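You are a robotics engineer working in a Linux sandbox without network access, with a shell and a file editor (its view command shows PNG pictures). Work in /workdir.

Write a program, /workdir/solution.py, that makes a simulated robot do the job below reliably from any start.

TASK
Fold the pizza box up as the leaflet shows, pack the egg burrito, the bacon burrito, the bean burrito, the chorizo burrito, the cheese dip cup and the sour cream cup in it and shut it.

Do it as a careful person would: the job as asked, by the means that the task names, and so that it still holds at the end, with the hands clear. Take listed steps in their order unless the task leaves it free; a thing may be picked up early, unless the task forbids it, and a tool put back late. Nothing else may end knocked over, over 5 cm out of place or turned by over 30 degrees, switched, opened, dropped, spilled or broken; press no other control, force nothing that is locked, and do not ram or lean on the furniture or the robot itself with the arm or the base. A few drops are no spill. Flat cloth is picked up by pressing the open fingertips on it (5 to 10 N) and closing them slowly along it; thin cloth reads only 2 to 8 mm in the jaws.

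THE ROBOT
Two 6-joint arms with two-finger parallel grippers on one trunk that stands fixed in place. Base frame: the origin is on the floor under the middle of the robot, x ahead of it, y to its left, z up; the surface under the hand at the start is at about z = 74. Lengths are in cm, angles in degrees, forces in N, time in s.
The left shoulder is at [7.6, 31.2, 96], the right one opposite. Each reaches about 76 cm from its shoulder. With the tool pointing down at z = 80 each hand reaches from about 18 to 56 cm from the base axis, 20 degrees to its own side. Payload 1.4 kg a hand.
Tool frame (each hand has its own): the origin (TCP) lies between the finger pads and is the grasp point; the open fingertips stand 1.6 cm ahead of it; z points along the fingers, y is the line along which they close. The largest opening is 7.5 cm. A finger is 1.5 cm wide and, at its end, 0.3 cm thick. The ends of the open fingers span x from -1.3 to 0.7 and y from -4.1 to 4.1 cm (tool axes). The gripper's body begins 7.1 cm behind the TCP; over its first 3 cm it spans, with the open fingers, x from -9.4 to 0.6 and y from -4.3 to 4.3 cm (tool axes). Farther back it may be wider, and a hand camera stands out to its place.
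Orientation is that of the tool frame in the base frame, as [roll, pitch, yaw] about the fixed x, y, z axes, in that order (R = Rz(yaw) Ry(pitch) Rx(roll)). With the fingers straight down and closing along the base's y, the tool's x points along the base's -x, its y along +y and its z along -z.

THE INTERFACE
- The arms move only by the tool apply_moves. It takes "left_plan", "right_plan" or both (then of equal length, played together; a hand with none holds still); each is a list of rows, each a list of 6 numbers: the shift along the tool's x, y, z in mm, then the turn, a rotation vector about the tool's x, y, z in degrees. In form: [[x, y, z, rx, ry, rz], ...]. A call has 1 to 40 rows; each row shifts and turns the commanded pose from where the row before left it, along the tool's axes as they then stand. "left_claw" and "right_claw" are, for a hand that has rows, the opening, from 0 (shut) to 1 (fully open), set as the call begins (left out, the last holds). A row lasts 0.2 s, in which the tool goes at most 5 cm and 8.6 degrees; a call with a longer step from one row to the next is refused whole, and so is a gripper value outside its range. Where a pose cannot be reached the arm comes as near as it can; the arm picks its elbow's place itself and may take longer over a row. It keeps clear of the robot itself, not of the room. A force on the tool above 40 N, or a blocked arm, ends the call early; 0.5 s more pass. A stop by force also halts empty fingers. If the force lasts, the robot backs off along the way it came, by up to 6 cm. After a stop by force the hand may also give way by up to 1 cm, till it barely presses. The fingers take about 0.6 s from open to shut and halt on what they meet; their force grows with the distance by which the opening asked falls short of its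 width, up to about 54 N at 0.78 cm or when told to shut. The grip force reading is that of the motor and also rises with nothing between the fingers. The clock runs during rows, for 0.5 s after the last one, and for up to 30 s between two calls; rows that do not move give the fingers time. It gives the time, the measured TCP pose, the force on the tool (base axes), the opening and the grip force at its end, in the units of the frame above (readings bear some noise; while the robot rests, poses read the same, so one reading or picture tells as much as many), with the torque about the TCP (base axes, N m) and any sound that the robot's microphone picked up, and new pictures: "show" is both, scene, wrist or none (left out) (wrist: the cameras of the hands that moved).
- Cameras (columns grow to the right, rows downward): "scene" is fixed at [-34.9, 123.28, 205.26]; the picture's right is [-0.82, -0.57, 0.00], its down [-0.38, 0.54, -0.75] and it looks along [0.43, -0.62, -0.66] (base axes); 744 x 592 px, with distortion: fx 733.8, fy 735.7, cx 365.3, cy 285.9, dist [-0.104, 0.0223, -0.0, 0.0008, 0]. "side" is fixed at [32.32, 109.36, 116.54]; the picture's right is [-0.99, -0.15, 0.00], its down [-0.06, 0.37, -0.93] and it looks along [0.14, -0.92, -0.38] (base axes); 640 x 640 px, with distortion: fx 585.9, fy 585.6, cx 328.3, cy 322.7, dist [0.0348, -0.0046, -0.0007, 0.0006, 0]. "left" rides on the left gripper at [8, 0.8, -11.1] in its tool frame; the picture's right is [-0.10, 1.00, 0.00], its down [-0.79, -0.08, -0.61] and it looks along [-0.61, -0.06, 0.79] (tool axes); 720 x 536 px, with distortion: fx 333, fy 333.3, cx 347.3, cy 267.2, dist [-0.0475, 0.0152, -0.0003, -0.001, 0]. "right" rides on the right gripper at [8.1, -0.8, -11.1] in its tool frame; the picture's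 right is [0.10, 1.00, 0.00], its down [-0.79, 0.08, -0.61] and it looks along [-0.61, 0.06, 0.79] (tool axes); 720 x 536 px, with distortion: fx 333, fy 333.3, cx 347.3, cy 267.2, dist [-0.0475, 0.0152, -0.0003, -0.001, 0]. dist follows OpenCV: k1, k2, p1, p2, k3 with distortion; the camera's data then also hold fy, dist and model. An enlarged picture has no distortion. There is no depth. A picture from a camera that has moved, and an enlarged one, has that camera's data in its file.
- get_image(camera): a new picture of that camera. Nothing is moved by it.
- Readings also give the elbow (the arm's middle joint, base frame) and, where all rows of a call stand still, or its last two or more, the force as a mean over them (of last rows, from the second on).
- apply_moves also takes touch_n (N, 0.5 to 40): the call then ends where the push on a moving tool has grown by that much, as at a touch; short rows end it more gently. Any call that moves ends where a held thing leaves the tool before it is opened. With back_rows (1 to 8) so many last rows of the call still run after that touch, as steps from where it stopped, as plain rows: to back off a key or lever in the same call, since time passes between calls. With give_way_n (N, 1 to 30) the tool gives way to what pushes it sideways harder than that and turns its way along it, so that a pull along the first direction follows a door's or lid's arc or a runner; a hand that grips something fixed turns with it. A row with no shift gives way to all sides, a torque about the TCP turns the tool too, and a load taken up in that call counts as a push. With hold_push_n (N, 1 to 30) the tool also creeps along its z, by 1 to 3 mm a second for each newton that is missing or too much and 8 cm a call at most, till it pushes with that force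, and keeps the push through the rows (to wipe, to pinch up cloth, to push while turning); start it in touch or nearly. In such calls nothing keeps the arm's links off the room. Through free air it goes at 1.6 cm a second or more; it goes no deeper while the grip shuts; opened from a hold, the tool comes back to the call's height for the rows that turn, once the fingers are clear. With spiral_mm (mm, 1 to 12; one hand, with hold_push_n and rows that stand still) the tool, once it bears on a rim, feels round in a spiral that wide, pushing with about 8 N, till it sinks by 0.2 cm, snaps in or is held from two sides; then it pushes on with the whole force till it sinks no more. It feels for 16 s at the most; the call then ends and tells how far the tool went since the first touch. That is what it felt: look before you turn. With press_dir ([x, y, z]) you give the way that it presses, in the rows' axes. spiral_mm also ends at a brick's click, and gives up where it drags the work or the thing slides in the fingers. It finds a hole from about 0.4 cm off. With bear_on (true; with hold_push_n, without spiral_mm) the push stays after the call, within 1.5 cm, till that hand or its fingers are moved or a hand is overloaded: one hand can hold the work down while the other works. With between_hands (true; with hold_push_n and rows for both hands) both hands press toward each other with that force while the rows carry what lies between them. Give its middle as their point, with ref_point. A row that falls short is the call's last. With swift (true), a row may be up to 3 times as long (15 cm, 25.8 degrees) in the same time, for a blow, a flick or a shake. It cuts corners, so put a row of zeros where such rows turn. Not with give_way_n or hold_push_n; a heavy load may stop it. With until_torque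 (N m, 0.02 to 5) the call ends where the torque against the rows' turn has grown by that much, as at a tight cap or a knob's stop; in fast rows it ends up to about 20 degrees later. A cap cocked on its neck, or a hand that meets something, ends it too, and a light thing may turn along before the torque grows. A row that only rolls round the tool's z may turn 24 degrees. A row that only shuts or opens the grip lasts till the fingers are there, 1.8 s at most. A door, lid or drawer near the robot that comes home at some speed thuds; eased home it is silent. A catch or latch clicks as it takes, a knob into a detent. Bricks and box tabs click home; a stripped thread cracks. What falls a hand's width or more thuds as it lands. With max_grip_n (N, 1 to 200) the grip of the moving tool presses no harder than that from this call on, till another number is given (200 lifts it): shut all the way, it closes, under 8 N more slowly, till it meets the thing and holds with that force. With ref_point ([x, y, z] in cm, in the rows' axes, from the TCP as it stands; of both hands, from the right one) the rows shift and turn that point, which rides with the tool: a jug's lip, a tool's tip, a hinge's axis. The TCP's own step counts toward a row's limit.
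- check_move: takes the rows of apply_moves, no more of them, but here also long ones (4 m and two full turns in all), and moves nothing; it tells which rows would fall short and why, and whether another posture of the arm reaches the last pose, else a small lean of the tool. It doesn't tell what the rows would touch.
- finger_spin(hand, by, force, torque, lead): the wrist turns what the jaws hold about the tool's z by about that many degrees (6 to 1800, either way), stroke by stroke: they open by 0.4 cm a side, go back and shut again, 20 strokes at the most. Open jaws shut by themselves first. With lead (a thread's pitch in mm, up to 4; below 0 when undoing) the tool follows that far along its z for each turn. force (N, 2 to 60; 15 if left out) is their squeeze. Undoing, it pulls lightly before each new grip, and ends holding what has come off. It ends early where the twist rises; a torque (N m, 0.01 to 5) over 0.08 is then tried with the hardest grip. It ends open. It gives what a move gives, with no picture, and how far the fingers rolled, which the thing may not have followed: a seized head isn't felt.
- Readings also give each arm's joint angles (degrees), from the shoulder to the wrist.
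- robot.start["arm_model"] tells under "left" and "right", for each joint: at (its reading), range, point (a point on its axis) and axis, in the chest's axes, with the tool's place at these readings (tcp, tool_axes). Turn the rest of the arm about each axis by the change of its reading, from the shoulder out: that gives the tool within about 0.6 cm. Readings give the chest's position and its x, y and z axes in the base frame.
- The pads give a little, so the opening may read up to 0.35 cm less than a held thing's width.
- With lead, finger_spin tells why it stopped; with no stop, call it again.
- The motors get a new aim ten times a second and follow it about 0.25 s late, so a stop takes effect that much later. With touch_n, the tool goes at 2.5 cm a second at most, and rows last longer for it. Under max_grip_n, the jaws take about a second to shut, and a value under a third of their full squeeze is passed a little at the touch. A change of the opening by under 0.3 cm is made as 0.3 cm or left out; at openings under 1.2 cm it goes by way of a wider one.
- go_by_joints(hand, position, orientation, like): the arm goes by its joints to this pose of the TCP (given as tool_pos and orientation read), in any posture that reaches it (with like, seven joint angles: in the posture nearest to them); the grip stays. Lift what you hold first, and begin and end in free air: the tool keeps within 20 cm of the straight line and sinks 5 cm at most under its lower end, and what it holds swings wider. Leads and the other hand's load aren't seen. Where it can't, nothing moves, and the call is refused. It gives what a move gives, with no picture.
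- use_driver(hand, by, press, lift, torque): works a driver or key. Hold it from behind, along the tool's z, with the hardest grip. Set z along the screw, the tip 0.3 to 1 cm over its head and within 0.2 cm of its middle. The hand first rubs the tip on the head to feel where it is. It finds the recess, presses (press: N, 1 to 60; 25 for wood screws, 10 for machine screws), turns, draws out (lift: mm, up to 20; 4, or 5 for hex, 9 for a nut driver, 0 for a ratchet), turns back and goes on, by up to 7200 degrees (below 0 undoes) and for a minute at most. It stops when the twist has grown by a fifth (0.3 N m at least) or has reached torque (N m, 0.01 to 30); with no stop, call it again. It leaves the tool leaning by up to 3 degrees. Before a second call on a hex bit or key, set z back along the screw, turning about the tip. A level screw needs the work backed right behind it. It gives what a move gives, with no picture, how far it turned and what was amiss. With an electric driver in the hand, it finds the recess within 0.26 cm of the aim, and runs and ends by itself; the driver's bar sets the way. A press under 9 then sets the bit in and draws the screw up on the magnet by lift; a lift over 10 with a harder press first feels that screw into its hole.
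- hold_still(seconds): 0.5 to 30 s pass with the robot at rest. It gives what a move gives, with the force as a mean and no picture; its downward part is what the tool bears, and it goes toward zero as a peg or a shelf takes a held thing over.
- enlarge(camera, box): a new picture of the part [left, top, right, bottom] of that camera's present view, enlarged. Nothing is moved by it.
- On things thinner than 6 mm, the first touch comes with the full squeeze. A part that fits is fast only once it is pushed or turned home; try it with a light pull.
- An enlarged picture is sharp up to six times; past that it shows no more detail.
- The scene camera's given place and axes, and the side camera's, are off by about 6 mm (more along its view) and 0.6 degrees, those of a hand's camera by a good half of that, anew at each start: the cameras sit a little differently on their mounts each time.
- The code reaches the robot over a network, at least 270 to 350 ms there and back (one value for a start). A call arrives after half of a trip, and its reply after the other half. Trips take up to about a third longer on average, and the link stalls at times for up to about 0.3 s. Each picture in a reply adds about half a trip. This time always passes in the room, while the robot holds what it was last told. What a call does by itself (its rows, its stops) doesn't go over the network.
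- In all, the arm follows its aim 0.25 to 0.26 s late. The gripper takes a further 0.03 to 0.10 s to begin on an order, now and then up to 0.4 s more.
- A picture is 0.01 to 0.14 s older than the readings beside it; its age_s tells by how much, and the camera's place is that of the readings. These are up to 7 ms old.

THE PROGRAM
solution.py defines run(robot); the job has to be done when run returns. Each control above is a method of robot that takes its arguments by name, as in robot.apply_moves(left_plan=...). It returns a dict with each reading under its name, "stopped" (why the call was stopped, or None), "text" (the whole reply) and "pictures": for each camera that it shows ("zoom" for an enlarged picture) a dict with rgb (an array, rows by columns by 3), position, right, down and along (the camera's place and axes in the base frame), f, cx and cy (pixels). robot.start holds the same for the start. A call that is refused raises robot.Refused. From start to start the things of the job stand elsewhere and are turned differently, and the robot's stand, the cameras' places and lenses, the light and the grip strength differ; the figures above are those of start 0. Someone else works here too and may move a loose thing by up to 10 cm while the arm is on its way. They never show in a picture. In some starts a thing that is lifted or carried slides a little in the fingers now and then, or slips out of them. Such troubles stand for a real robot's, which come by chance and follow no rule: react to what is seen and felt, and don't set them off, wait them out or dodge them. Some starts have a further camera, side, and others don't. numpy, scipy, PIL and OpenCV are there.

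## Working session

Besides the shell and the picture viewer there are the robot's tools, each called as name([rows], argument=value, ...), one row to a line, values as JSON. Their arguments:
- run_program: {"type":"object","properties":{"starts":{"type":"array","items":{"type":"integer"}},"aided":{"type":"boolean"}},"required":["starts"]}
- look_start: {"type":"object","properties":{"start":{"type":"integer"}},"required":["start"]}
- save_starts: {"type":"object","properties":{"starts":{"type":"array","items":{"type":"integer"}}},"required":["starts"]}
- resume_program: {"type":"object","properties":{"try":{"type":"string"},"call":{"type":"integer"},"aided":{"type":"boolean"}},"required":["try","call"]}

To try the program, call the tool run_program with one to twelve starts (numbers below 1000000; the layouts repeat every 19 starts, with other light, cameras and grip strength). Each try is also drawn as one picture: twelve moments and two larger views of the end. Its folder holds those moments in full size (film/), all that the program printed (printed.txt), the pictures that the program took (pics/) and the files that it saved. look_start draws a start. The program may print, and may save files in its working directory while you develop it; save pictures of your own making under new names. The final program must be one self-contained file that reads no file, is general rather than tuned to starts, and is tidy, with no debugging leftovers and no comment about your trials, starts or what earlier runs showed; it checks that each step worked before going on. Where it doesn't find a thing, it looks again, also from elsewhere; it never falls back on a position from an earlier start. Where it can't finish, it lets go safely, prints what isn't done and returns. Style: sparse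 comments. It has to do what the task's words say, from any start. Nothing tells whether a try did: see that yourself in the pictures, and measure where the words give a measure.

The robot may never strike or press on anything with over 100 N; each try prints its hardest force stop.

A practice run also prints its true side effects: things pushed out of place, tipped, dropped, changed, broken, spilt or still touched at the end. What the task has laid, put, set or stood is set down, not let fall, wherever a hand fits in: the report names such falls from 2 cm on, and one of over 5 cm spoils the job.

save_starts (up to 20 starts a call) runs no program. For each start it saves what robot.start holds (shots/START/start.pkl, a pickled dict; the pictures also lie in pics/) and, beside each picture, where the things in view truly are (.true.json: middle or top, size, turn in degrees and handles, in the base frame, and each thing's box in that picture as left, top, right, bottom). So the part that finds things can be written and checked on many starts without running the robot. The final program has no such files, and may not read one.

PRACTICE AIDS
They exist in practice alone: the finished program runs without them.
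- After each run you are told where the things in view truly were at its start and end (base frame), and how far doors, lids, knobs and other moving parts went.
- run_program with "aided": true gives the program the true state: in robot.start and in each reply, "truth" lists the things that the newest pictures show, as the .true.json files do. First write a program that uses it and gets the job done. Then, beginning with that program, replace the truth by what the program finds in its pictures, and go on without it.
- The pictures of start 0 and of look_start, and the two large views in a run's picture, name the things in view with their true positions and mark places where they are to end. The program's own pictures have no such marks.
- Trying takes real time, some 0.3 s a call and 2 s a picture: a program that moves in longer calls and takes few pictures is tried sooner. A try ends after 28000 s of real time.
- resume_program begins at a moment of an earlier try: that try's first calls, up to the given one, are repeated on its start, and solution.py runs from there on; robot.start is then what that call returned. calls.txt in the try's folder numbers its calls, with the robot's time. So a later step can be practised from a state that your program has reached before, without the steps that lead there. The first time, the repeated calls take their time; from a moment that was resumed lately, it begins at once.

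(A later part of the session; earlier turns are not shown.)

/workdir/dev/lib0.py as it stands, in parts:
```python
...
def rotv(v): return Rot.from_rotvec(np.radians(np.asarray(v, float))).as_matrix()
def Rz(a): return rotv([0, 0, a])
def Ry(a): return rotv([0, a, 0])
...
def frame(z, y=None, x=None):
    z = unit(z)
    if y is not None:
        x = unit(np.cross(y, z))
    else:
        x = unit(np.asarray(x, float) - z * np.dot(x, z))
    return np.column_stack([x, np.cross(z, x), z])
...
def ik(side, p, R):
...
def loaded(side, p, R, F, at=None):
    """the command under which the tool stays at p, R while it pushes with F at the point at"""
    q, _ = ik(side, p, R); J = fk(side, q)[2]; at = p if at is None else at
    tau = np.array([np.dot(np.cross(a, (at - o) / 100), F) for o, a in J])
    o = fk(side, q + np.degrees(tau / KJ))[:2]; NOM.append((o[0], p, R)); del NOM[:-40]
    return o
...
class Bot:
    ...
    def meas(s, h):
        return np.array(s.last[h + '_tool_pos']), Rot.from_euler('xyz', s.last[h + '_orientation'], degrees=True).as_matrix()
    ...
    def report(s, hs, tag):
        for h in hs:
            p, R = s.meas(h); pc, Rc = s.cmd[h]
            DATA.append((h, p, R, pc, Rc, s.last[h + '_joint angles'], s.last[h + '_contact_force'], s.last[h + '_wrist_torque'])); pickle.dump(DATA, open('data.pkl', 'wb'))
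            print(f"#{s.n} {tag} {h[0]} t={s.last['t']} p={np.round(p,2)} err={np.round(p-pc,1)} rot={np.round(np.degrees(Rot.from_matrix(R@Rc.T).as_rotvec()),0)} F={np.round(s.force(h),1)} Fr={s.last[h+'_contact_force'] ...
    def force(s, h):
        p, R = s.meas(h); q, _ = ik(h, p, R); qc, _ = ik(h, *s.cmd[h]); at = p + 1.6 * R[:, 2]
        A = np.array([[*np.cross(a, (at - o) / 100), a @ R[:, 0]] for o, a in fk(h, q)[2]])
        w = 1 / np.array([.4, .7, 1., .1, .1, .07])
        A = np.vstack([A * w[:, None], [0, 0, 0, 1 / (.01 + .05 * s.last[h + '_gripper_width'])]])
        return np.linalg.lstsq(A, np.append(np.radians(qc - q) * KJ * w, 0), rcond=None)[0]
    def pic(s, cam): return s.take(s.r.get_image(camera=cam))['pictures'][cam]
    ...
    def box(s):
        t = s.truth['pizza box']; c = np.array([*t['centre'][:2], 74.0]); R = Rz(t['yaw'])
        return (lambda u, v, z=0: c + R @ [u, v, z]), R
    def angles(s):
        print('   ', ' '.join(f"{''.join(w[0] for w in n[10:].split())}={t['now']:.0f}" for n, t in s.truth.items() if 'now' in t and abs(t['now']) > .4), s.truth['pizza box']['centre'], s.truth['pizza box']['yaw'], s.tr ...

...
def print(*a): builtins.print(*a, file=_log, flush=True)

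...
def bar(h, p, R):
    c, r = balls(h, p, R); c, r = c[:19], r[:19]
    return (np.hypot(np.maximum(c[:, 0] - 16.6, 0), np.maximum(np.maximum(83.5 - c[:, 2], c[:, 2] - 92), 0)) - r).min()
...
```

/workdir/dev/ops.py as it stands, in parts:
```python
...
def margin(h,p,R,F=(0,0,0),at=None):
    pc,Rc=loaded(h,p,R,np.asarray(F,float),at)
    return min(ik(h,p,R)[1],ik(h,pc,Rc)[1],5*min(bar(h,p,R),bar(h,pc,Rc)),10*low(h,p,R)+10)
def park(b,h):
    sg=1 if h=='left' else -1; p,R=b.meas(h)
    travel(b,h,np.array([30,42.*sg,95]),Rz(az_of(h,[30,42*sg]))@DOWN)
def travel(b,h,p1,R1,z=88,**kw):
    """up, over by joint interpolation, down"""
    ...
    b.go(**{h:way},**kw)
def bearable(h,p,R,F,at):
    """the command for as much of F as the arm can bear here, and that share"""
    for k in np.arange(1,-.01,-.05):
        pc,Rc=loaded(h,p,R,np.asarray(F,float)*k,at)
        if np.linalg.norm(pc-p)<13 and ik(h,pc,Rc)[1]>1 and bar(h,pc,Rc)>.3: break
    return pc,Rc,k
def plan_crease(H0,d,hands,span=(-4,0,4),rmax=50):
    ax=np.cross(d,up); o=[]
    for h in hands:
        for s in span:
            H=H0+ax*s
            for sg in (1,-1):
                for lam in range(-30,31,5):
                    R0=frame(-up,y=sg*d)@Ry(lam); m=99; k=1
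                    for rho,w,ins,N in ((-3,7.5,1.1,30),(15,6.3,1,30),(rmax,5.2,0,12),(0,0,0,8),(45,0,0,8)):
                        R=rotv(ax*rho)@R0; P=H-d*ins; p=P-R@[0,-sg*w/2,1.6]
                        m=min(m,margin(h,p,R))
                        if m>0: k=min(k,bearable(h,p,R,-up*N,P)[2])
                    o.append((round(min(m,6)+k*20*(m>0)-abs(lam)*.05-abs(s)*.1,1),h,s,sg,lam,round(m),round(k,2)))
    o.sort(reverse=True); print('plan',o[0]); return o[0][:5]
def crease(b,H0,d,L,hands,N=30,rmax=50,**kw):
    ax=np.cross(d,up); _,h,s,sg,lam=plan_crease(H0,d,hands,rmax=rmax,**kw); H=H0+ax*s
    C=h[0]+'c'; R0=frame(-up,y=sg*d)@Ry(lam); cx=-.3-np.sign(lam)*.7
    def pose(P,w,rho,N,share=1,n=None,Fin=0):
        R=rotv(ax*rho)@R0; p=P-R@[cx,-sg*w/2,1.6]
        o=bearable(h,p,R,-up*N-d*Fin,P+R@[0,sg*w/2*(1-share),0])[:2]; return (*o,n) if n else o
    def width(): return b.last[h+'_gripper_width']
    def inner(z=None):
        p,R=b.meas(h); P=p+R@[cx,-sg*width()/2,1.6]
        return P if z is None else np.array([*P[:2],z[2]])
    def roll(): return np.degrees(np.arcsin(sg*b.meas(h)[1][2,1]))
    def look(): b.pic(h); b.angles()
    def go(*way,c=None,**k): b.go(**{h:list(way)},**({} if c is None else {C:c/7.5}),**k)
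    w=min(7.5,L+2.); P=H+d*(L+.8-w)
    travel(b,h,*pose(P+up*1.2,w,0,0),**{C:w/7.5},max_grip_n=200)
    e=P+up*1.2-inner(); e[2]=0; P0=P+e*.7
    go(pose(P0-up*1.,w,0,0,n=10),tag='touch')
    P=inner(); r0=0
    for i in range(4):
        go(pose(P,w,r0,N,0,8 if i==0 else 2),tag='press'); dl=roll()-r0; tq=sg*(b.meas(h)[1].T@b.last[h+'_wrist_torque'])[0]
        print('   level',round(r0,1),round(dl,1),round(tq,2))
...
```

run_program(starts=[4,3], aided=true)

```text
start 4: the program ran to its end; ended at 71 s after 37 calls; force stops 0; side effects: none; picture: runs/030_start4/film.png
truly, at the start (base frame, cm): pizza box middle [40.1, 2.4, 74.1], turned -9.0 degrees; egg burrito middle [31.4, -31.3, 75.8], turned 120.0 degrees; pizza box inside top [40.1, 2.5, 74.3], turned -9.0 degrees; bacon burrito middle [35.5, -43.1, 75.8], turned 25.0 degrees; bean burrito middle [54.1, -32.6, 75.8], turned -90.0 degrees; chorizo burrito middle [63.6, -29.2, 75.8], turned 80.0 degrees; cheese dip cup middle [68.0, 34.0, 75.7], turned -85.0 degrees; sour cream cup middle [59.7, 40.8, 75.7], turned -174.0 degrees; pizza box left lid wing middle [32.6, 30.6, 74.1], turned to 0.0 degrees (shut 90.0, open 0.0); pizza box lid flap middle [46.3, 40.7, 74.1], turned to 0.0 degrees (shut 90.0, open 0.0); pizza box lid middle [44.3, 28.4, 74.1], turned to 0.0 degrees (shut 90.0, open 0.0); pizza box left back ear middle [29.5, 17.5, 74.1], turned to 0.0 degrees (shut 90.0, open 0.0); pizza box back wall middle [42.3, 15.6, 74.1], turned to -0.0 degrees (shut 90.0, open 0.0); pizza box right lid wing middle [56.1, 26.8, 74.1], turned to 0.0 degrees (shut 90.0, open 0.0); peg tin middle [38.0, -94.0, 76.2], turned -90.0 degrees; pizza box inner wall middle [37.0,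 -16.9, 74.1], turned to -0.0 degrees (shut 90.0, open 0.0)
truly, at the end (base frame, cm): pizza box middle [36.2, 0.3, 74.1], turned -13.0 degrees; egg burrito middle [31.4, -31.3, 75.8], turned 120.0 degrees; pizza box inside top [36.3, 0.5, 74.3], turned -13.0 degrees; bacon burrito middle [35.5, -43.1, 75.8], turned 25.0 degrees; bean burrito middle [54.1, -32.6, 75.8], turned -90.0 degrees; chorizo burrito middle [63.6, -29.2, 75.8], turned 80.0 degrees; cheese dip cup middle [68.0, 34.0, 75.7], turned -85.0 degrees; sour cream cup middle [59.7, 40.8, 75.7], turned -174.0 degrees; pizza box left side middle [23.7, 3.3, 74.5], turned to 8.3 degrees (shut 90.0, open 0.0); pizza box left front ear middle [20.7, -9.6, 74.6], turned to 0.1 degrees (shut 90.0, open 0.0); pizza box front wall middle [33.1, -12.8, 74.2], turned to 0.0 degrees (shut 90.0, open 0.0); pizza box left back ear middle [26.8, 16.2, 74.6], turned to 0.4 degrees (shut 90.0, open 0.0); pizza box wall top middle [32.4, -15.8, 74.2], turned to -0.0 degrees (shut 90.0, open 0.0); pizza box back wall middle [39.4, 13.4, 74.2], turned to 0.0 degrees (shut 90.0, open 0.0); pizza box inner wall middle [31.7, -18.7, 74.2], turned to -0.0 degrees (shut 90.0, open 0.0); pizza box right side middle [48.8, -2.7, 74.4], turned to 6.1 degrees (shut 90.0, open 0.0)
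truly, parts that move: pizza box left lid wing turns from 90 (shut) to 0 (open) degrees: 0 at the start, 0 to 0 on the way, 0 at the end; pizza box lid flap turns from 90 (shut) to 0 (open) degrees: 0 at the start, 0 to 0 on the way, 0 at the end; pizza box lid turns from 90 (shut) to 0 (open) degrees: 0 at the start, 0 to 0 on the way, 0 at the end; pizza box left back ear turns from 90 (shut) to 0 (open) degrees: 0 at the start, 0 to 0.4 on the way, 0.4 at the end; pizza box back wall turns from 90 (shut) to 0 (open) degrees: -0 at the start, -0 to 0.1 on the way, 0 at the end; pizza box right lid wing turns from 90 (shut) to 0 (open) degrees: 0 at the start, 0 to 0 on the way, 0 at the end; pizza box inner wall turns from 90 (shut) to 0 (open) degrees: -0 at the start, -0 to -0 on the way, -0 at the end; pizza box right side turns from 90 (shut) to 0 (open) degrees: 0 at the start, 0 to 15.4 on the way, 6.1 at the end

start 3: the program crashed; ended at 39 s after 20 calls; force stops 0; side effects: none; picture: runs/030_start3/film.png
truly, at the start (base frame, cm): pizza box middle [37.5, -8.5, 74.1], turned -2.0 degrees; egg burrito middle [23.7, -48.9, 75.8], turned 69.0 degrees; pizza box inside top [37.5, -8.3, 74.3], turned -2.0 degrees; bacon burrito middle [33.8, -44.9, 75.8], turned -94.0 degrees; bean burrito middle [40.6, -39.4, 75.8], turned -94.0 degrees; chorizo burrito middle [55.8, -41.3, 75.8], turned 90.0 degrees; cheese dip cup middle [50.5, 36.0, 75.7], turned -174.0 degrees; sour cream cup middle [40.5, 38.2, 75.7], turned 90.0 degrees; pizza box lid flap middle [38.7, 30.3, 74.1], turned to 0.0 degrees (shut 90.0, open 0.0); pizza box left lid wing middle [26.4, 18.6, 74.1], turned to 0.0 degrees (shut 90.0, open 0.0); pizza box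 lid middle [38.3, 17.9, 74.1], turned to 0.0 degrees (shut 90.0, open 0.0); pizza box right lid wing middle [50.2, 17.9, 74.1], turned to 0.0 degrees (shut 90.0, open 0.0); pizza box inner wall middle [36.9, -28.0, 74.2], turned to -0.0 degrees (shut 90.0, open 0.0); pizza box left front ear middle [24.2, -21.3, 74.1], turned to 0.0 degrees (shut 90.0, open 0.0); pizza box wall top middle [37.0, -25.0, 74.2], turned to -0.0 degrees (shut 90.0, open 0.0); pizza box left back ear middle [25.0, 5.2, 74.1], turned to 0.0 degrees (shut 90.0, open 0.0)
truly, at the end (base frame, cm): pizza box middle [35.9, -8.9, 74.1], turned -2.0 degrees; egg burrito middle [23.7, -48.9, 75.8], turned 69.0 degrees; pizza box inside top [35.9, -8.7, 74.3], turned -2.0 degrees; bacon burrito middle [33.8, -44.9, 75.8], turned -94.0 degrees; bean burrito middle [40.6, -39.4, 75.8], turned -94.0 degrees; chorizo burrito middle [55.8, -41.3, 75.8], turned 90.0 degrees; cheese dip cup middle [50.5, 36.0, 75.7], turned -174.0 degrees; sour cream cup middle [40.5, 38.2, 75.7], turned 90.0 degrees; pizza box right side middle [48.8, -9.4, 74.5], turned to 8.2 degrees (shut 90.0, open 0.0); pizza box right front ear middle [48.3, -22.6, 74.5], turned to 0.1 degrees (shut 90.0, open 0.0); pizza box right back ear middle [49.3, 3.9, 74.5], turned to -0.3 degrees (shut 90.0, open 0.0); pizza box leaflet middle [63.4, 1.7, 87.3], turned -88.0 degrees; pizza box front wall middle [35.4, -22.3, 74.2], turned to 0.0 degrees (shut 90.0, open 0.0); pizza box back wall middle [36.4, 4.5, 74.1], turned to 0.0 degrees (shut 90.0, open 0.0); pizza box wall top middle [35.3, -25.4, 74.2], turned to -0.0 degrees (shut 90.0, open 0.0); pizza box inner wall middle [35.2, -28.4, 74.2], turned to -0.0 degrees (shut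 90.0, open 0.0)
truly, parts that move: pizza box lid flap turns from 90 (shut) to 0 (open) degrees: 0 at the start, 0 to 0 on the way, 0 at the end; pizza box left lid wing turns from 90 (shut) to 0 (open) degrees: 0 at the start, 0 to 0 on the way, 0 at the end; pizza box lid turns from 90 (shut) to 0 (open) degrees: 0 at the start, 0 to 0 on the way, 0 at the end; pizza box right lid wing turns from 90 (shut) to 0 (open) degrees: 0 at the start, 0 to 0 on the way, 0 at the end; pizza box inner wall turns from 90 (shut) to 0 (open) degrees: -0 at the start, -0 to -0 on the way, -0 at the end; pizza box left front ear turns from 90 (shut) to 0 (open) degrees: 0 at the start, 0 to 0 on the way, 0 at the end; pizza box wall top turns from 90 (shut) to 0 (open) degrees: -0 at the start, -0 to -0 on the way, -0 at the end; pizza box left back ear turns from 90 (shut) to 0 (open) degrees: 0 at the start, 0 to 0 on the way, 0 at the end
Traceback (most recent call last):
  File "solution.py", line 6, in run
    h=crease(b,W(-10.15,0,.2),-B[:,0],5.55,['right']); W,B=b.box()
  File "/workdir/dev/ops.py", line 56, in crease
    travel(b,h,*pose(P+up*1.2,w,0,0),**{C:w/7.5},max_grip_n=200)
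    ~~~~~~^^^^^^^^^^^^^^^^^^^^^^^^^^^^^^^^^^^^^^^^^^^^^^^^^^^^^^
  File "/workdir/dev/ops.py", line 21, in travel
    b.go(**{h:way},**kw)
    ~~~~^^^^^^^^^^^^^^^^
  File "/workdir/dev/lib0.py", line 96, in go
    if m[1] < 0: raise RuntimeError(f'REACH {h} {np.round(m[0])} {m[1]:.1f} {tag}')
                 ^^^^^^^^^^^^^^^^^^^^^^^^^^^^^^^^^^^^^^^^^^^^^^^^^^^^^^^^^^^^^^^^^^
RuntimeError: REACH right [ 26.  12. 159.  -0.  72. 119.] -1.5
```

```bash
cd /workdir; cat runs/03[01]*/log.txt | sed -e 's/rot=[^]]*]//' | cut -c1-170
```

```text
plan (25.8, 'right', 0, -1, -5, 9, 1)
#1  r t=6.4 p=[50.44 -8.47 77.93] err=[0.2 0.2 0.9]  F=[ 1.3 -0.1 -2.5 -0.2] Fr=2.5 w=7.49 g=0.0
#2 touch r t=9.4 p=[50.21 -8.75 76.79] err=[0.1 0.1 2. ]  F=[ 1.6  0.1 -6.3 -0.1] Fr=3.7 w=7.49 g=0.0
#3 press r t=11.9 p=[49.4  -8.63 75.38] err=[5.3 1.9 8.4]  F=[ -0.4  -0.2 -26.3  -0.1] Fr=26.4 w=7.49 g=0.1
   level 0 -2.2 0.91
#4 press r t=13.2 p=[49.72 -8.66 75.54] err=[4.6 1.5 8.7]  F=[  1.1  -0.2 -27.   -0.5] Fr=26.2 w=7.45 g=0.2
   level -2.8 -0.8 -1.01
#5 press r t=14.4 p=[49.78 -8.68 75.6 ] err=[4.2 1.3 8.9]  F=[  1.9  -0.  -26.9  -0.6] Fr=26.0 w=7.45 g=0.0
   level -3.9 -0.7 -1.02
#6 close r t=16.0 p=[50.02 -8.54 75.39] err=[5.8 1.5 8.4]  F=[ -0.4   0.3 -25.5  -0.4] Fr=24.6 w=5.83 g=10.3
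#7 roll4 r t=17.9 p=[49.87 -8.51 75.51] err=[6.  1.7 8.1]  F=[ -2.2   0.5 -24.2   0.4] Fr=25.9 w=5.8 g=16.6
#8 roll14 r t=19.4 p=[49.34 -8.59 76.01] err=[8.6 2.6 7.5]  F=[ -4.5   0.4 -22.3   0.7] Fr=22.3 w=5.76 g=14.3
#9 roll26 r t=20.9 p=[48.77 -8.53 76.58] err=[9.2 3.2 6.3]  F=[ -5.9   0.1 -14.6   0.5] Fr=15.5 w=5.69 g=9.2
    rs=27 rbe=-0 [37.7, -8.5, 74.1] -2.0 0
#11 seat r t=23.2 p=[47.77 -8.54 76.36] err=[6.6 2.8 5.4]  F=[ -1.5  -0.3 -13.1   0.1] Fr=14.7 w=3.2 g=0.1
#12 up r t=25.7 p=[45.67 -8.75 75.56] err=[3.6 2.  3.6]  F=[-2.3 -0.8 -5.2  0. ] Fr=7.0 w=0.0 g=28.9
    rs=8 [36.7, -8.9, 74.1] -2.0 0
#14 pinch r t=28.3 p=[47.01 -9.11 76.04] err=[ 1.2 -0.1  1.5]  F=[-0.9  0.6 -4.8 -0. ] Fr=4.0 w=0.0 g=28.3
    rs=8 [36.7, -8.9, 74.1] -2.0 0
#16 over r t=31.7 p=[45.38 -8.84 75.65] err=[3.  1.4 2.9]  F=[-3.5 -0.3 -2.8  0. ] Fr=4.6 w=0.0 g=28.4
    rs=8 [36.4, -8.9, 74.1] -2.0 0
#18 ease r t=35.0 p=[47.31 -8.69 77.32] err=[0.2 0.1 0.4]  F=[-1.  -0.4 -1.9 -0. ] Fr=-0.1 w=0.0 g=27.9
#19 off r t=38.2 p=[46.73 -9.1  83.63] err=[-0.3 -0.3 -1.4]  F=[0.1 0.5 4.3 0.1] Fr=-2.6 w=2.99 g=0.2
    rs=8 [35.9, -8.9, 74.1] -2.0 0
plan (np.float64(-3.4), 'right', -4, -1, 20, -2, 1)
plan (np.float64(19.6), 'right', 4, -1, -20, 8, np.float64(0.75))
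#1  r t=6.3 p=[52.55 -3.43 78.28] err=[0.5 0.3 1.2]  F=[ 1.9  0.7 -2.3 -0.3] Fr=1.4 w=7.5 g=0.1
#2 touch r t=9.4 p=[51.99 -3.86 76.26] err=[0.3 0.1 1.4]  F=[ 1.9  1.1 -3.9 -0.2] Fr=5.7 w=7.5 g=0.0
#3 press r t=11.8 p=[51.41 -3.98 75.39] err=[6.7 4.4 8.6]  F=[  0.1  -0.4 -23.9  -0.1] Fr=23.0 w=7.47 g=0.0
   level 0 -1.5 0.84
#4 press r t=13.1 p=[51.75 -4.13 75.46] err=[6.4 4.1 8.7]  F=[  0.8  -0.2 -23.8  -0.4] Fr=23.6 w=7.47 g=0.1
   level -2.0 -0.1 -0.67
#5 close r t=14.7 p=[51.29 -4.06 75.33] err=[7.1 4.1 8.5]  F=[ -0.9   0.  -23.1  -0.2] Fr=22.9 w=6.31 g=11.0
#6 roll4 r t=16.7 p=[51.08 -4.06 75.61] err=[7.5 4.5 8.3]  F=[ -1.3  -0.1 -23.1   0.3] Fr=22.4 w=6.28 g=15.6
#7 roll14 r t=18.1 p=[50.63 -3.91 76.27] err=[8.2 4.5 7.3]  F=[ -2.   -0.2 -18.1   0.4] Fr=19.0 w=6.22 g=12.0
   TXT ['stopped in row 3 (right hand): the arm was blocked (hand on something outside); the commanded pose is now the measured one']
#8 roll26 r t=20.1 p=[51.1  -3.39 77.91] err=[0. 0. 0.]  F=[0. 0. 0. 0.] Fr=0.8 w=5.92 g=0.0
    rs=6 [40.4, 2.3, 74.1] -9.0 0
#10 seat r t=22.2 p=[49.33 -3.67 76.45] err=[6.6 4.3 7.2]  F=[  2.2  -0.2 -17.9   0.1] Fr=17.1 w=3.72 g=0.1
#11 up r t=24.7 p=[46.8  -3.78 75.75] err=[3.9 3.2 5.5]  F=[  2.2  -0.8 -10.1   0. ] Fr=10.0 w=0.0 g=22.6
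    rs=6 [40.4, 1.5, 74.1] -9.0 0
#13 pinch r t=27.3 p=[48.43 -4.35 76.03] err=[2.3 1.  2.5]  F=[-1.5  0.4 -6.6  0. ] Fr=8.9 w=0.0 g=22.6
    rs=6 [40.3, 1.5, 74.1] -9.0 0
#15 over r t=30.6 p=[46.   -3.83 75.9 ] err=[2.9 2.2 4.6]  F=[ 4.1  0.4 -9.7  0. ] Fr=6.3 w=0.0 g=22.1
    rs=6 [39.7, 1.6, 74.1] -10.0 0
#17 ease r t=34.0 p=[47.61 -4.28 76.14] err=[-0.6 -0.3 -0.2]  F=[ 0.5  0.5  0.5 -0. ] Fr=1.3 w=0.0 g=22.6
#18 off r t=37.1 p=[46.96 -4.39 82.14] err=[-1.2 -0.4 -2.2]  F=[1.4 0.  6.8 0.3] Fr=-1.5 w=3.0 g=0.0
    rs=6 [39.9, 1.5, 74.1] -10.0 0
plan (np.float64(25.2), 'right', 0, 1, -15, 9, 1)
#20  r t=42.1 p=[26.24  3.53 77.62] err=[-1.1 -0.2  0.6]  F=[ 1.4  1.3 -4.1  0.3] Fr=2.5 w=7.5 g=0.2
#21 touch r t=45.0 p=[26.34  3.36 76.38] err=[-1.8 -0.4  1.5]  F=[  4.4   2.  -11.   -0.2] Fr=8.2 w=7.48 g=0.0
   gap 2.5 at #22 press row 4
#22 press r t=47.5 p=[25.45  2.97 75.73] err=[3.3 6.4 5.3]  F=[  0.7  -0.3 -28.5  -0.1] Fr=25.1 w=7.49 g=0.0
   level 0 0.1 -0.06
#23 close r t=48.9 p=[25.61  2.73 75.69] err=[2.4 6.1 5.3]  F=[  3.3  -0.9 -29.   -0.5] Fr=24.9 w=6.33 g=14.5
#24 roll4 r t=50.3 p=[25.68  2.7  75.87] err=[3.4 6.3 5. ]  F=[  1.3  -0.7 -26.2  -0.6] Fr=24.7 w=6.32 g=14.1
#25 roll14 r t=51.8 p=[26.26  2.63 76.32] err=[1.6 5.3 5.5]  F=[  3.   -1.  -25.4  -0.9] Fr=26.0 w=6.28 g=11.2
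#26 roll26 r t=53.2 p=[27.34  2.62 76.97] err=[-1.1  3.2  5.5]  F=[  3.3  -0.7 -20.1  -0.7] Fr=20.9 w=6.13 g=8.3
    rs=6 ls=28 [39.5, 1.3, 74.1] -10.0 0
#28 seat r t=55.1 p=[27.18  2.57 77.08] err=[-1.2  2.5  5.1]  F=[  1.7  -0.7 -16.2  -0.5] Fr=19.0 w=5.24 g=6.2
#29 up r t=57.9 p=[28.42  1.96 75.62] err=[-1.2  0.5  2.7]  F=[-0.  -0.5 -5.8 -0. ] Fr=4.5 w=0.0 g=41.0
    rs=6 ls=9 [38.5, 1.2, 74.1] -11.0 0
#31 pinch r t=60.4 p=[25.84  2.05 76.32] err=[-0.3  1.6  1.9]  F=[ 2.5  0.6 -9.7  0. ] Fr=7.5 w=0.0 g=40.7
    rs=6 ls=9 [37.3, 0.5, 74.2] -12.0 0
#33 over r t=63.8 p=[27.39  1.3  75.52] err=[-2.2  0.   3. ]  F=[ 1.5  0.1 -6.4 -0. ] Fr=9.1 w=0.0 g=40.9
    rs=6 ls=9 [37.3, 0.5, 74.1] -12.0 0
   gap 1.7 at #35 ease row 9
#35 ease r t=67.2 p=[25.63  2.12 76.44] err=[-1.3 -0.1  0.3]  F=[ 3.7  1.1 -3.8  0. ] Fr=1.2 w=0.0 g=40.9
#36 off r t=70.0 p=[26.01  1.56 83.36] err=[-1.1 -0.6 -0.8]  F=[1.7 0.6 3.3 0. ] Fr=-2.1 w=3.0 g=0.0
    rs=6 ls=8 [36.2, 0.3, 74.1] -13.0 0
```

```bash
cd /tmp/w; cat > f3.py <<'E'
import sys; sys.path.insert(0,'/workdir/dev')
from ops import *
import builtins,glob; print=builtins.print
def show(t,h,p,R,pc,Rc): print(t,np.round(ik(h,pc,Rc)[0]-ik(h,p,R)[0]),np.round(ik(h,pc,Rc)[0]),round(np.linalg.norm(pc-p),1),round(np.degrees(Rot.from_matrix(R@Rc.T).magnitude())))
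for run,ii in(('028_start4',(6,7)),('030_start4',(5,6,8)),('030_start3',(7,8))):
    D=pickle.load(open(f'/workdir/runs/{run}/data.pkl','rb'))
    for i in ii: show(f'{run} {i+1}',*D[i][:5])
B=Rz(-9); d=B[:,0]; ax=np.cross(d,up); P=np.array([49,-3.5,74.3])
for lam,rho,N,Fin,lim in((-25,10,26,2,0),(-25,15,26,2,0),(-25,30,18,2,0),(-25,50,18,2,0),(-20,14,30,3,1),(-20,26,24,3,1)):
    R=rotv(ax*rho)@frame(-up,y=-d)@Ry(lam); p=P-R@[.4,3,1.6]
    o=(bearable if lim else loaded)('right',p,R,-up*N-d*Fin,P); show(f'{lam} {rho} {N}','right',p,R,*o[:2])
E
python f3.py; grep -n -i "block" /workdir/runs/0[12]*/log.txt | cut -c1-150 | head -20
```

```text
028_start4 7 [ 1.  8.  5.  8.  5. -1.] [ 28.  65.  78.  40.  77. -52.] 13.4 22
028_start4 8 [ 1.  8.  6. 10.  3. -1.] [ 29.  62.  84.  36.  78. -51.] 14.3 24
030_start4 6 [ 1.  8.  5.  5.  3. -0.] [ 30.  69.  68.  47.  78. -51.] 12.0 18
030_start4 7 [1. 6. 5. 8. 1. 0.] [ 32.  59.  84.  35.  82. -50.] 11.9 20
030_start4 9 [-0.  6.  3.  8. -2.  1.] [ 36.  53.  99.  15.  91. -50.] 10.7 17
030_start3 8 [ 1.  8.  5.  5. -4.  2.] [ 32.  62.  81.  44.  85. -56.] 11.7 18
030_start3 9 [ 1.  5.  5. 10. -5.  3.] [ 34.  52.  98.  29.  91. -54.] 11.6 20
-25 10 26 [ 0.  9.  6. 10.  2. -0.] [ 29.  62.  85.  35.  78. -52.] 15.5 25
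-25 15 26 [ 0.  9.  6. 13.  0.  1.] [ 31.  59.  92.  30.  80. -51.] 16.7 28
-25 30 18 [ 0.  6.  4. 14. -3.  2.] [ 35.  51. 107.   9.  87. -52.] 14.6 25
-25 50 18 [ 0.  6.  4. 18. -5.  3.] [ 40.  51. 122. -18.  99. -57.] 16.2 29
-20 14 30 [ 0.  8.  5.  9. -1.  1.] [ 32.  60.  84.  33.  82. -50.] 13.0 21
-20 26 24 [ 0.  6.  4. 11. -3.  2.] [ 35.  53.  98.  17.  89. -50.] 12.6 21
/workdir/runs/014_start0/log.txt:5:   TXT ['stopped in row 15 (right hand): the arm was blocked (hand on something outside); the commanded pose is now
/workdir/runs/028_start4/log.txt:12:   TXT ['stopped in row 2 (right hand): the arm was blocked (hand on something outside); the commanded pose is now
/workdir/runs/028_start4/log.txt:14:   TXT ['stopped in row 5 (right hand): the arm was blocked (hand on something outside); the commanded pose is now
/workdir/runs/028_start4/log.txt:16:   TXT ['stopped in row 4 (right hand): the arm was blocked (hand on something outside); the commanded pose is now
/workdir/runs/028_start4/log.txt:18:   TXT ['stopped in row 4 (right hand): the arm was blocked (hand on something outside); the commanded pose is now
/workdir/runs/028_start4/log.txt:20:   TXT ['stopped in row 4 (right hand): the arm was blocked; the commanded pose is now the measured one']
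```

```bash
cd /workdir; python - <<'E'
s=open('dev/ops.py').read()
s=s[:s.index('def bearable')]+'''def bearable(h,p,R,F,at):
    """the command for as much of F as the arm can bear here, and that share"""
    q=ik(h,p,R)[0]
    for k in np.arange(1,-.01,-.05):
        pc,Rc=loaded(h,p,R,np.asarray(F,float)*k,at); qc,m=ik(h,pc,Rc)
        if np.linalg.norm(pc-p)<12 and m>1 and bar(h,pc,Rc)>.3 and np.abs(qc-q)[3:].max()<10: break
    return pc,Rc,k
def plan_crease(H0,d,hands,span=(-4,0,4),rmax=45):
    ax=np.cross(d,up); o=[]
    for h in hands:
        for s in span:
            H=H0+ax*s
            for sg in (1,-1):
                for lam in range(-30,31,5):
                    R0=frame(-up,y=sg*d)@Ry(lam); m=99; k=1
                    for rho,w,ins,N in ((-3,7.5,1.1,28),(22,6.3,1,22),(rmax,5.2,0,9),(0,0,0,8),(45,0,0,5)):
                        R=rotv(ax*rho)@R0; P=H-d*ins; p=P-R@[0,-sg*w/2,1.6]
                        m=min(m,margin(h,p,R))
                        if m>0: k=min(k,bearable(h,p,R,-up*N,P)[2])
                    o.append((float(round(min(m,6)+k*20*(m>0)-abs(lam)*.05-abs(s)*.1,1)),h,s,sg,lam,round(m),float(round(k,2))))
    o.sort(reverse=True); print('plan',o[0]); return o[0][:5]
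def crease(b,H0,d,L,hands,N=28,rmax=45,then=None,**kw):
    ax=np.cross(d,up); _,h,s,sg,lam=plan_crease(H0,d,hands,rmax=rmax,**kw); H=H0+ax*s
    C=h[0]+'c'; R0=frame(-up,y=sg*d)@Ry(lam); cx=-.3-np.sign(lam)*.7
    def pose(P,w,rho,N,share=1,n=None,Fin=0):
        R=rotv(ax*rho)@R0; p=P-R@[cx,-sg*w/2,1.6]
        o=bearable(h,p,R,-up*N-d*Fin,P+R@[0,sg*w/2*(1-share),0])[:2]; return (*o,n) if n else o
    def width(): return b.last[h+'_gripper_width']
    def inner(z=None):
        p,R=b.meas(h); P=p+R@[cx,-sg*width()/2,1.6]
        return P if z is None else np.array([*P[:2],z[2]])
    def roll(): return np.degrees(np.arcsin(sg*b.meas(h)[1][2,1]))
    def look(): b.pic(h); b.angles()
    def go(*way,c=None,**k): b.go(**{h:list(way)},**({} if c is None else {C:c/7.5}),**k)
    w=min(7.5,L+2.); P=H+d*(L+.7-w)
    travel(b,h,*pose(P+up*1.2,w,0,0),**{C:w/7.5},max_grip_n=200)
    e=P+up*1.2-inner(); e[2]=0; P0=P+e*.7
    go(pose(P0-up*1.,w,0,0,n=10),tag='touch')
    P=inner(); r0=0
    for i in range(4):
        go(pose(P,w,r0,N,0,8 if i==0 else 2),tag='press'); dl=roll()-r0; tq=sg*(b.meas(h)[1].T@b.last[h+'_wrist_torque'])[0]
        print('   level',round(r0,1),round(dl,1),round(tq,2))
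        if abs(tq)<.7 or i and tq*t0<0: r0+=np.clip(-tq,-1,1)*.8; break
        t0=tq; r0-=np.sign(tq)*2; P=P+up*np.radians(np.sign(tq)*2)*w/2
    go(pose(P,w-.7,r0,N,0.2,3,2),c=0,max_grip_n=13,tag='close')
    for r in (4,14,24):
        P=inner(P); w=width()
        go(pose(P,w-.1,r0+r,N if r<20 else 24,1,4,2),c=w-.31,max_grip_n=200,tag=f'roll{r}')
    look(); r=24
    for it in range(5):
        P=inner(P); w=min(7.5,width()+.9)
        go(pose(P,w,r0+r,14,1,2),pose(P,w,r0,16,1,7),c=w,max_grip_n=200,tag='back'); look()
        go(pose(P,w-1,r0,24,1,4),c=0,max_grip_n=14 if it==0 else 24,tag='close'); look()
        if width()<1.5: break
        P=inner(P); w=width(); r=rmax
        go(pose(P,w,r0+20,22,1,6),pose(P,w-.4,r0+r,12,1,8),c=0,max_grip_n=14,tag='up'); look()
        if width()<1.5: break
    P=inner(P)
    go(pose(P,0,r0,6,1,4),c=0,max_grip_n=40,tag='pinch'); look(); P=inner(P)
    go(pose(P,0,r0+47,5,1,12),tag='over'); look()
    go(pose(P,0,r0-8,0,1,10),tag='ease')
    if then:
        b.pic(h); W,B=b.box(); c,yaw=then; T=Rz(yaw)@B.T; p,R=b.cmd[h]
        go((np.array([*c,74])+T@(p-W(0,0,0))+up*.4,T@R),v=1.5,w=3,tag='carry')
    p,R=b.cmd[h]; go((p,R,3),(p+up*8,R,6),c=2.5,tag='off'); look()
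    return h
'''
open('dev/ops.py','w').write(s)
s=open('dev/lib0.py').read()
s=s.replace(""" rot={np.round(np.degrees(Rot.from_matrix(R@Rc.T).as_rotvec()),0)} F={np.round(s.force(h),1)} Fr={s.last[h+'_contact_force'][2]}""",""" F={np.round(s.force(h)[:3],1)}""").replace("p={np.round(p,2)}","p={np.round(p,1)}").replace("t={s.last['t']} ","")
open('dev/lib0.py','w').write(s)
E
cat > solution.py <<'E'
import sys; sys.path.insert(0,'/workdir/dev')
from ops import *
def run(robot):
    b=Bot(robot); W,B=b.box(); c=W(0,0)
    first=1 if c[0]<39 else -1
    crease(b,W(first*10.15,0,.2),first*B[:,0],5.55,['right'],then=([41 if first>0 else 36,min(c[1],-4)],0)); W,B=b.box()
    crease(b,W(-first*10.15,0,.2),-first*B[:,0],5.55,['right'],then=([40,-5],0)); W,B=b.box()
E
for s in 3 4 18; do python dev/dry.py $s 2>&1 | tail -1; grep -E 'gap|plan' /tmp/dry/log.txt; done
```

```text
RuntimeError: REACH right [ 27.  85.  14.  86.  82. -63.] -10.0 carry
plan (25.8, 'right', 0, -1, -5, 9, 1.0)
RuntimeError: REACH right [ 22.  76.  14.  90.  69. -67.] -1.9 off
plan (25.2, 'right', 0, 1, -15, 10, 1.0)
   gap 1.9 at #25 carry row 1
   gap 1.3 at #25 carry row 2
   gap 0.7 at #25 carry row 3
   gap 0.1 at #25 carry row 4
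   gap -0.6 at #25 carry row 5
   gap -1.4 at #25 carry row 6
plan (21.6, 'right', 4, -1, -20, 8, 0.85)
RuntimeError: REACH right [ 20.  86.  14.  88.  87. 110.] -0.5 carry
plan (26.0, 'right', 0, 1, 0, 8, 1.0)
```

```bash
cd /workdir; python - <<'E'
s=open('dev/ops.py').read()
s=s.replace("go(pose(P,0,r0-8,0,1,10),tag='ease')","go(pose(P,0,r0+18,0,1,6),tag='ease')").replace("go((p,R,3),(p+up*8,R,6),c=2.5,tag='off')","go((p,R,3),(p-R[:,2]*7,R,6),c=7,tag='off')")
open('dev/ops.py','w').write(s)
E
sed -i 's/41 if first>0 else 36/40 if first>0 else 37/; s/\[40,-5\]/[39,-5]/' solution.py
for s in 3 4 18; do python dev/dry.py $s 2>&1 | tail -1; grep -E 'gap|plan' /tmp/dry/log.txt; done
```

```text
dry ok
plan (25.8, 'right', 0, -1, -5, 9, 1.0)
plan (21.8, 'right', 4, 1, -5, 2, 1.0)
   gap 1.4 at #28  row 11
   gap 0.4 at #36 back row 8
dry ok
plan (25.2, 'right', 0, 1, -15, 10, 1.0)
plan (21.6, 'right', 4, -1, -20, 8, 0.85)
dry ok
plan (26.0, 'right', 0, 1, 0, 8, 1.0)
plan (-8.4, 'right', -4, -1, 20, -7, 1.0)
   gap 1.1 at #28  row 10
   gap -1.4 at #28  row 11
```

```bash
cd /workdir; cat > solution.py <<'E'
import sys; sys.path.insert(0,'/workdir/dev')
from ops import *
def run(robot):
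    b=Bot(robot); W,B=b.box(); c=W(0,0)
    first=1 if c[0]<39 else -1
    h=crease(b,W(first*10.15,0,.2),first*B[:,0],5.55,['right','left'],then=([40 if first>0 else 37,min(c[1],-4)],0)); W,B=b.box(); park(b,h)
    h=crease(b,W(-first*10.15,0,.2),-first*B[:,0],5.55,['right','left'],then=([39,-5],0)); W,B=b.box(); park(b,h)
E
for s in 3 4 18; do python dev/dry.py $s 2>&1 | tail -1; grep -E 'gap|plan' /tmp/dry/log.txt; done
```

```text
dry ok
plan (25.8, 'right', 0, -1, -5, 9, 1.0)
plan (21.8, 'right', 4, 1, -5, 2, 1.0)
   gap 1.4 at #29  row 29
   gap 0.4 at #37 back row 8
dry ok
plan (25.2, 'right', 0, 1, -15, 10, 1.0)
plan (21.6, 'right', 4, -1, -20, 8, 0.85)
dry ok
plan (26.0, 'right', 0, 1, 0, 8, 1.0)
plan (-8.2, 'left', 0, -1, -5, -8, 1.0)
   gap 1.3 at #29  row 16
   gap -1.3 at #29  row 17
```

run_program(starts=[4,3], aided=true)

```text
start 4: the program ran to its end; ended at 100 s after 48 calls; force stops 0; side effects: none; picture: runs/031_start4/film.png
truly, at the start (base frame, cm): pizza box middle [40.1, 2.4, 74.1], turned -9.0 degrees; egg burrito middle [31.4, -31.3, 75.8], turned 120.0 degrees; pizza box inside top [40.1, 2.5, 74.3], turned -9.0 degrees; bacon burrito middle [35.5, -43.1, 75.8], turned 25.0 degrees; bean burrito middle [54.1, -32.6, 75.8], turned -90.0 degrees; chorizo burrito middle [63.6, -29.2, 75.8], turned 80.0 degrees; cheese dip cup middle [68.0, 34.0, 75.7], turned -85.0 degrees; sour cream cup middle [59.7, 40.8, 75.7], turned -174.0 degrees; pizza box left lid wing middle [32.6, 30.6, 74.1], turned to 0.0 degrees (shut 90.0, open 0.0); pizza box lid flap middle [46.3, 40.7, 74.1], turned to 0.0 degrees (shut 90.0, open 0.0); pizza box lid middle [44.3, 28.4, 74.1], turned to 0.0 degrees (shut 90.0, open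 0.0); pizza box left back ear middle [29.5, 17.5, 74.1], turned to 0.0 degrees (shut 90.0, open 0.0); pizza box back wall middle [42.3, 15.6, 74.1], turned to -0.0 degrees (shut 90.0, open 0.0); pizza box right lid wing middle [56.1, 26.8, 74.1], turned to 0.0 degrees (shut 90.0, open 0.0); peg tin middle [38.0, -94.0, 76.2], turned -90.0 degrees; pizza box inner wall middle [37.0, -16.9, 74.1], turned to -0.0 degrees (shut 90.0, open 0.0)
truly, at the end (base frame, cm): pizza box middle [39.4, 0.0, 74.1], turned -10.0 degrees; egg burrito middle [31.4, -31.3, 75.8], turned 120.0 degrees; pizza box inside top [39.4, 0.2, 74.3], turned -10.0 degrees; bacon burrito middle [35.5, -43.1, 75.8], turned 25.0 degrees; bean burrito middle [54.1, -32.6, 75.8], turned -90.0 degrees; chorizo burrito middle [63.6, -29.2, 75.8], turned 80.0 degrees; cheese dip cup middle [68.0, 34.0, 75.7], turned -85.0 degrees; sour cream cup middle [59.7, 40.8, 75.7], turned -174.0 degrees; pizza box left lid wing middle [32.1, 28.3, 74.2], turned to 0.1 degrees (shut 90.0, open 0.0); pizza box lid flap middle [45.9, 38.3, 74.2], turned to 0.0 degrees (shut 90.0, open 0.0); pizza box inner wall middle [36.1, -19.3, 74.2], turned to -0.0 degrees (shut 90.0, open 0.0); pizza box wall top middle [36.6, -16.3, 74.2], turned to 0.0 degrees (shut 90.0, open 0.0); pizza box lid middle [43.8, 26.0, 74.1], turned to 0.0 degrees (shut 90.0, open 0.0); pizza box front wall middle [37.2, -13.2, 74.2], turned to 0.1 degrees (shut 90.0, open 0.0); pizza box left front ear middle [24.5, -10.9, 74.2], turned to 0.2 degrees (shut 90.0, open 0.0); pizza box left back ear middle [28.9, 15.2, 74.2], turned to 0.3 degrees (shut 90.0, open 0.0)
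truly, parts that move: pizza box left lid wing turns from 90 (shut) to 0 (open) degrees: 0 at the start, 0 to 0.1 on the way, 0.1 at the end; pizza box lid flap turns from 90 (shut) to 0 (open) degrees: 0 at the start, 0 to 0 on the way, 0 at the end; pizza box lid turns from 90 (shut) to 0 (open) degrees: 0 at the start, 0 to 0 on the way, 0 at the end; pizza box left back ear turns from 90 (shut) to 0 (open) degrees: 0 at the start, 0 to 0.3 on the way, 0.3 at the end; pizza box back wall turns from 90 (shut) to 0 (open) degrees: -0 at the start, -0 to 0.1 on the way, 0 at the end; pizza box right lid wing turns from 90 (shut) to 0 (open) degrees: 0 at the start, 0 to 0 on the way, 0 at the end; pizza box inner wall turns from 90 (shut) to 0 (open) degrees: -0 at the start, -0 to -0 on the way, -0 at the end; pizza box left side turns from 90 (shut) to 0 (open) degrees: 0 at the start, -0.1 to 0.1 on the way, 0.1 at the end

start 3: the program crashed; ended at 66 s after 32 calls; force stops 0; side effects: none; picture: runs/031_start3/film.png
truly, at the start (base frame, cm): pizza box middle [37.5, -8.5, 74.1], turned -2.0 degrees; egg burrito middle [23.7, -48.9, 75.8], turned 69.0 degrees; pizza box inside top [37.5, -8.3, 74.3], turned -2.0 degrees; bacon burrito middle [33.8, -44.9, 75.8], turned -94.0 degrees; bean burrito middle [40.6, -39.4, 75.8], turned -94.0 degrees; chorizo burrito middle [55.8, -41.3, 75.8], turned 90.0 degrees; cheese dip cup middle [50.5, 36.0, 75.7], turned -174.0 degrees; sour cream cup middle [40.5, 38.2, 75.7], turned 90.0 degrees; pizza box lid flap middle [38.7, 30.3, 74.1], turned to 0.0 degrees (shut 90.0, open 0.0); pizza box left lid wing middle [26.4, 18.6, 74.1], turned to 0.0 degrees (shut 90.0, open 0.0); pizza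 box lid middle [38.3, 17.9, 74.1], turned to 0.0 degrees (shut 90.0, open 0.0); pizza box right lid wing middle [50.2, 17.9, 74.1], turned to 0.0 degrees (shut 90.0, open 0.0); pizza box inner wall middle [36.9, -28.0, 74.2], turned to -0.0 degrees (shut 90.0, open 0.0); pizza box left front ear middle [24.2, -21.3, 74.1], turned to 0.0 degrees (shut 90.0, open 0.0); pizza box wall top middle [37.0, -25.0, 74.2], turned to -0.0 degrees (shut 90.0, open 0.0); pizza box left back ear middle [25.0, 5.2, 74.1], turned to 0.0 degrees (shut 90.0, open 0.0)
truly, at the end (base frame, cm): pizza box middle [34.5, -8.0, 74.1], turned -6.0 degrees; egg burrito middle [23.7, -48.9, 75.8], turned 69.0 degrees; pizza box inside top [34.5, -7.8, 74.3], turned -6.0 degrees; bacon burrito middle [33.8, -44.9, 75.8], turned -94.0 degrees; bean burrito middle [40.6, -39.4, 75.8], turned -94.0 degrees; chorizo burrito middle [55.8, -41.3, 75.8], turned 90.0 degrees; cheese dip cup middle [50.5, 36.0, 75.7], turned -174.0 degrees; sour cream cup middle [40.5, 38.2, 75.7], turned 90.0 degrees; pizza box left side middle [21.6, -6.6, 74.2], turned to 0.0 degrees (shut 90.0, open 0.0); pizza box left front ear middle [20.3, -19.8, 74.2], turned to 0.1 degrees (shut 90.0, open 0.0); pizza box front wall middle [33.1, -21.3, 74.2], turned to 0.2 degrees (shut 90.0, open 0.0); pizza box wall top middle [32.8, -24.4, 74.2], turned to -0.0 degrees (shut 90.0, open 0.0); pizza box left back ear middle [23.0, 6.5, 74.2], turned to 0.1 degrees (shut 90.0, open 0.0); pizza box inner wall middle [32.5, -27.4, 74.2], turned to 0.0 degrees (shut 90.0, open 0.0); pizza box back wall middle [35.9, 5.4, 74.1], turned to 0.0 degrees (shut 90.0, open 0.0); pizza box lid flap middle [38.5, 30.6, 74.2], turned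 to 0.0 degrees (shut 90.0, open 0.0)
truly, parts that move: pizza box lid flap turns from 90 (shut) to 0 (open) degrees: 0 at the start, 0 to 0 on the way, 0 at the end; pizza box left lid wing turns from 90 (shut) to 0 (open) degrees: 0 at the start, 0 to 0 on the way, 0 at the end; pizza box lid turns from 90 (shut) to 0 (open) degrees: 0 at the start, 0 to 0 on the way, -0 at the end; pizza box right lid wing turns from 90 (shut) to 0 (open) degrees: 0 at the start, 0 to 0 on the way, 0 at the end; pizza box inner wall turns from 90 (shut) to 0 (open) degrees: -0 at the start, -0 to -0 on the way, 0 at the end; pizza box left front ear turns from 90 (shut) to 0 (open) degrees: 0 at the start, 0 to 0.1 on the way, 0.1 at the end; pizza box wall top turns from 90 (shut) to 0 (open) degrees: -0 at the start, -0 to -0 on the way, -0 at the end; pizza box left back ear turns from 90 (shut) to 0 (open) degrees: 0 at the start, 0 to 0.1 on the way, 0.1 at the end
Traceback (most recent call last):
  File "solution.py", line 7, in run
    h=crease(b,W(-first*10.15,0,.2),-first*B[:,0],5.55,['right','left'],then=([39,-5],0)); W,B=b.box(); park(b,h)
  File "/workdir/dev/ops.py", line 57, in crease
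    travel(b,h,*pose(P+up*1.2,w,0,0),**{C:w/7.5},max_grip_n=200)
    ~~~~~~^^^^^^^^^^^^^^^^^^^^^^^^^^^^^^^^^^^^^^^^^^^^^^^^^^^^^^
  File "/workdir/dev/ops.py", line 21, in travel
    b.go(**{h:way},**kw)
    ~~~~^^^^^^^^^^^^^^^^
  File "/workdir/dev/lib0.py", line 113, in go
    if 'out of reach' in s.last['text']: raise RuntimeError('SHORT ' + tag)
                                         ^^^^^^^^^^^^^^^^^^^^^^^^^^^^^^^^^^
RuntimeError: SHORT
```

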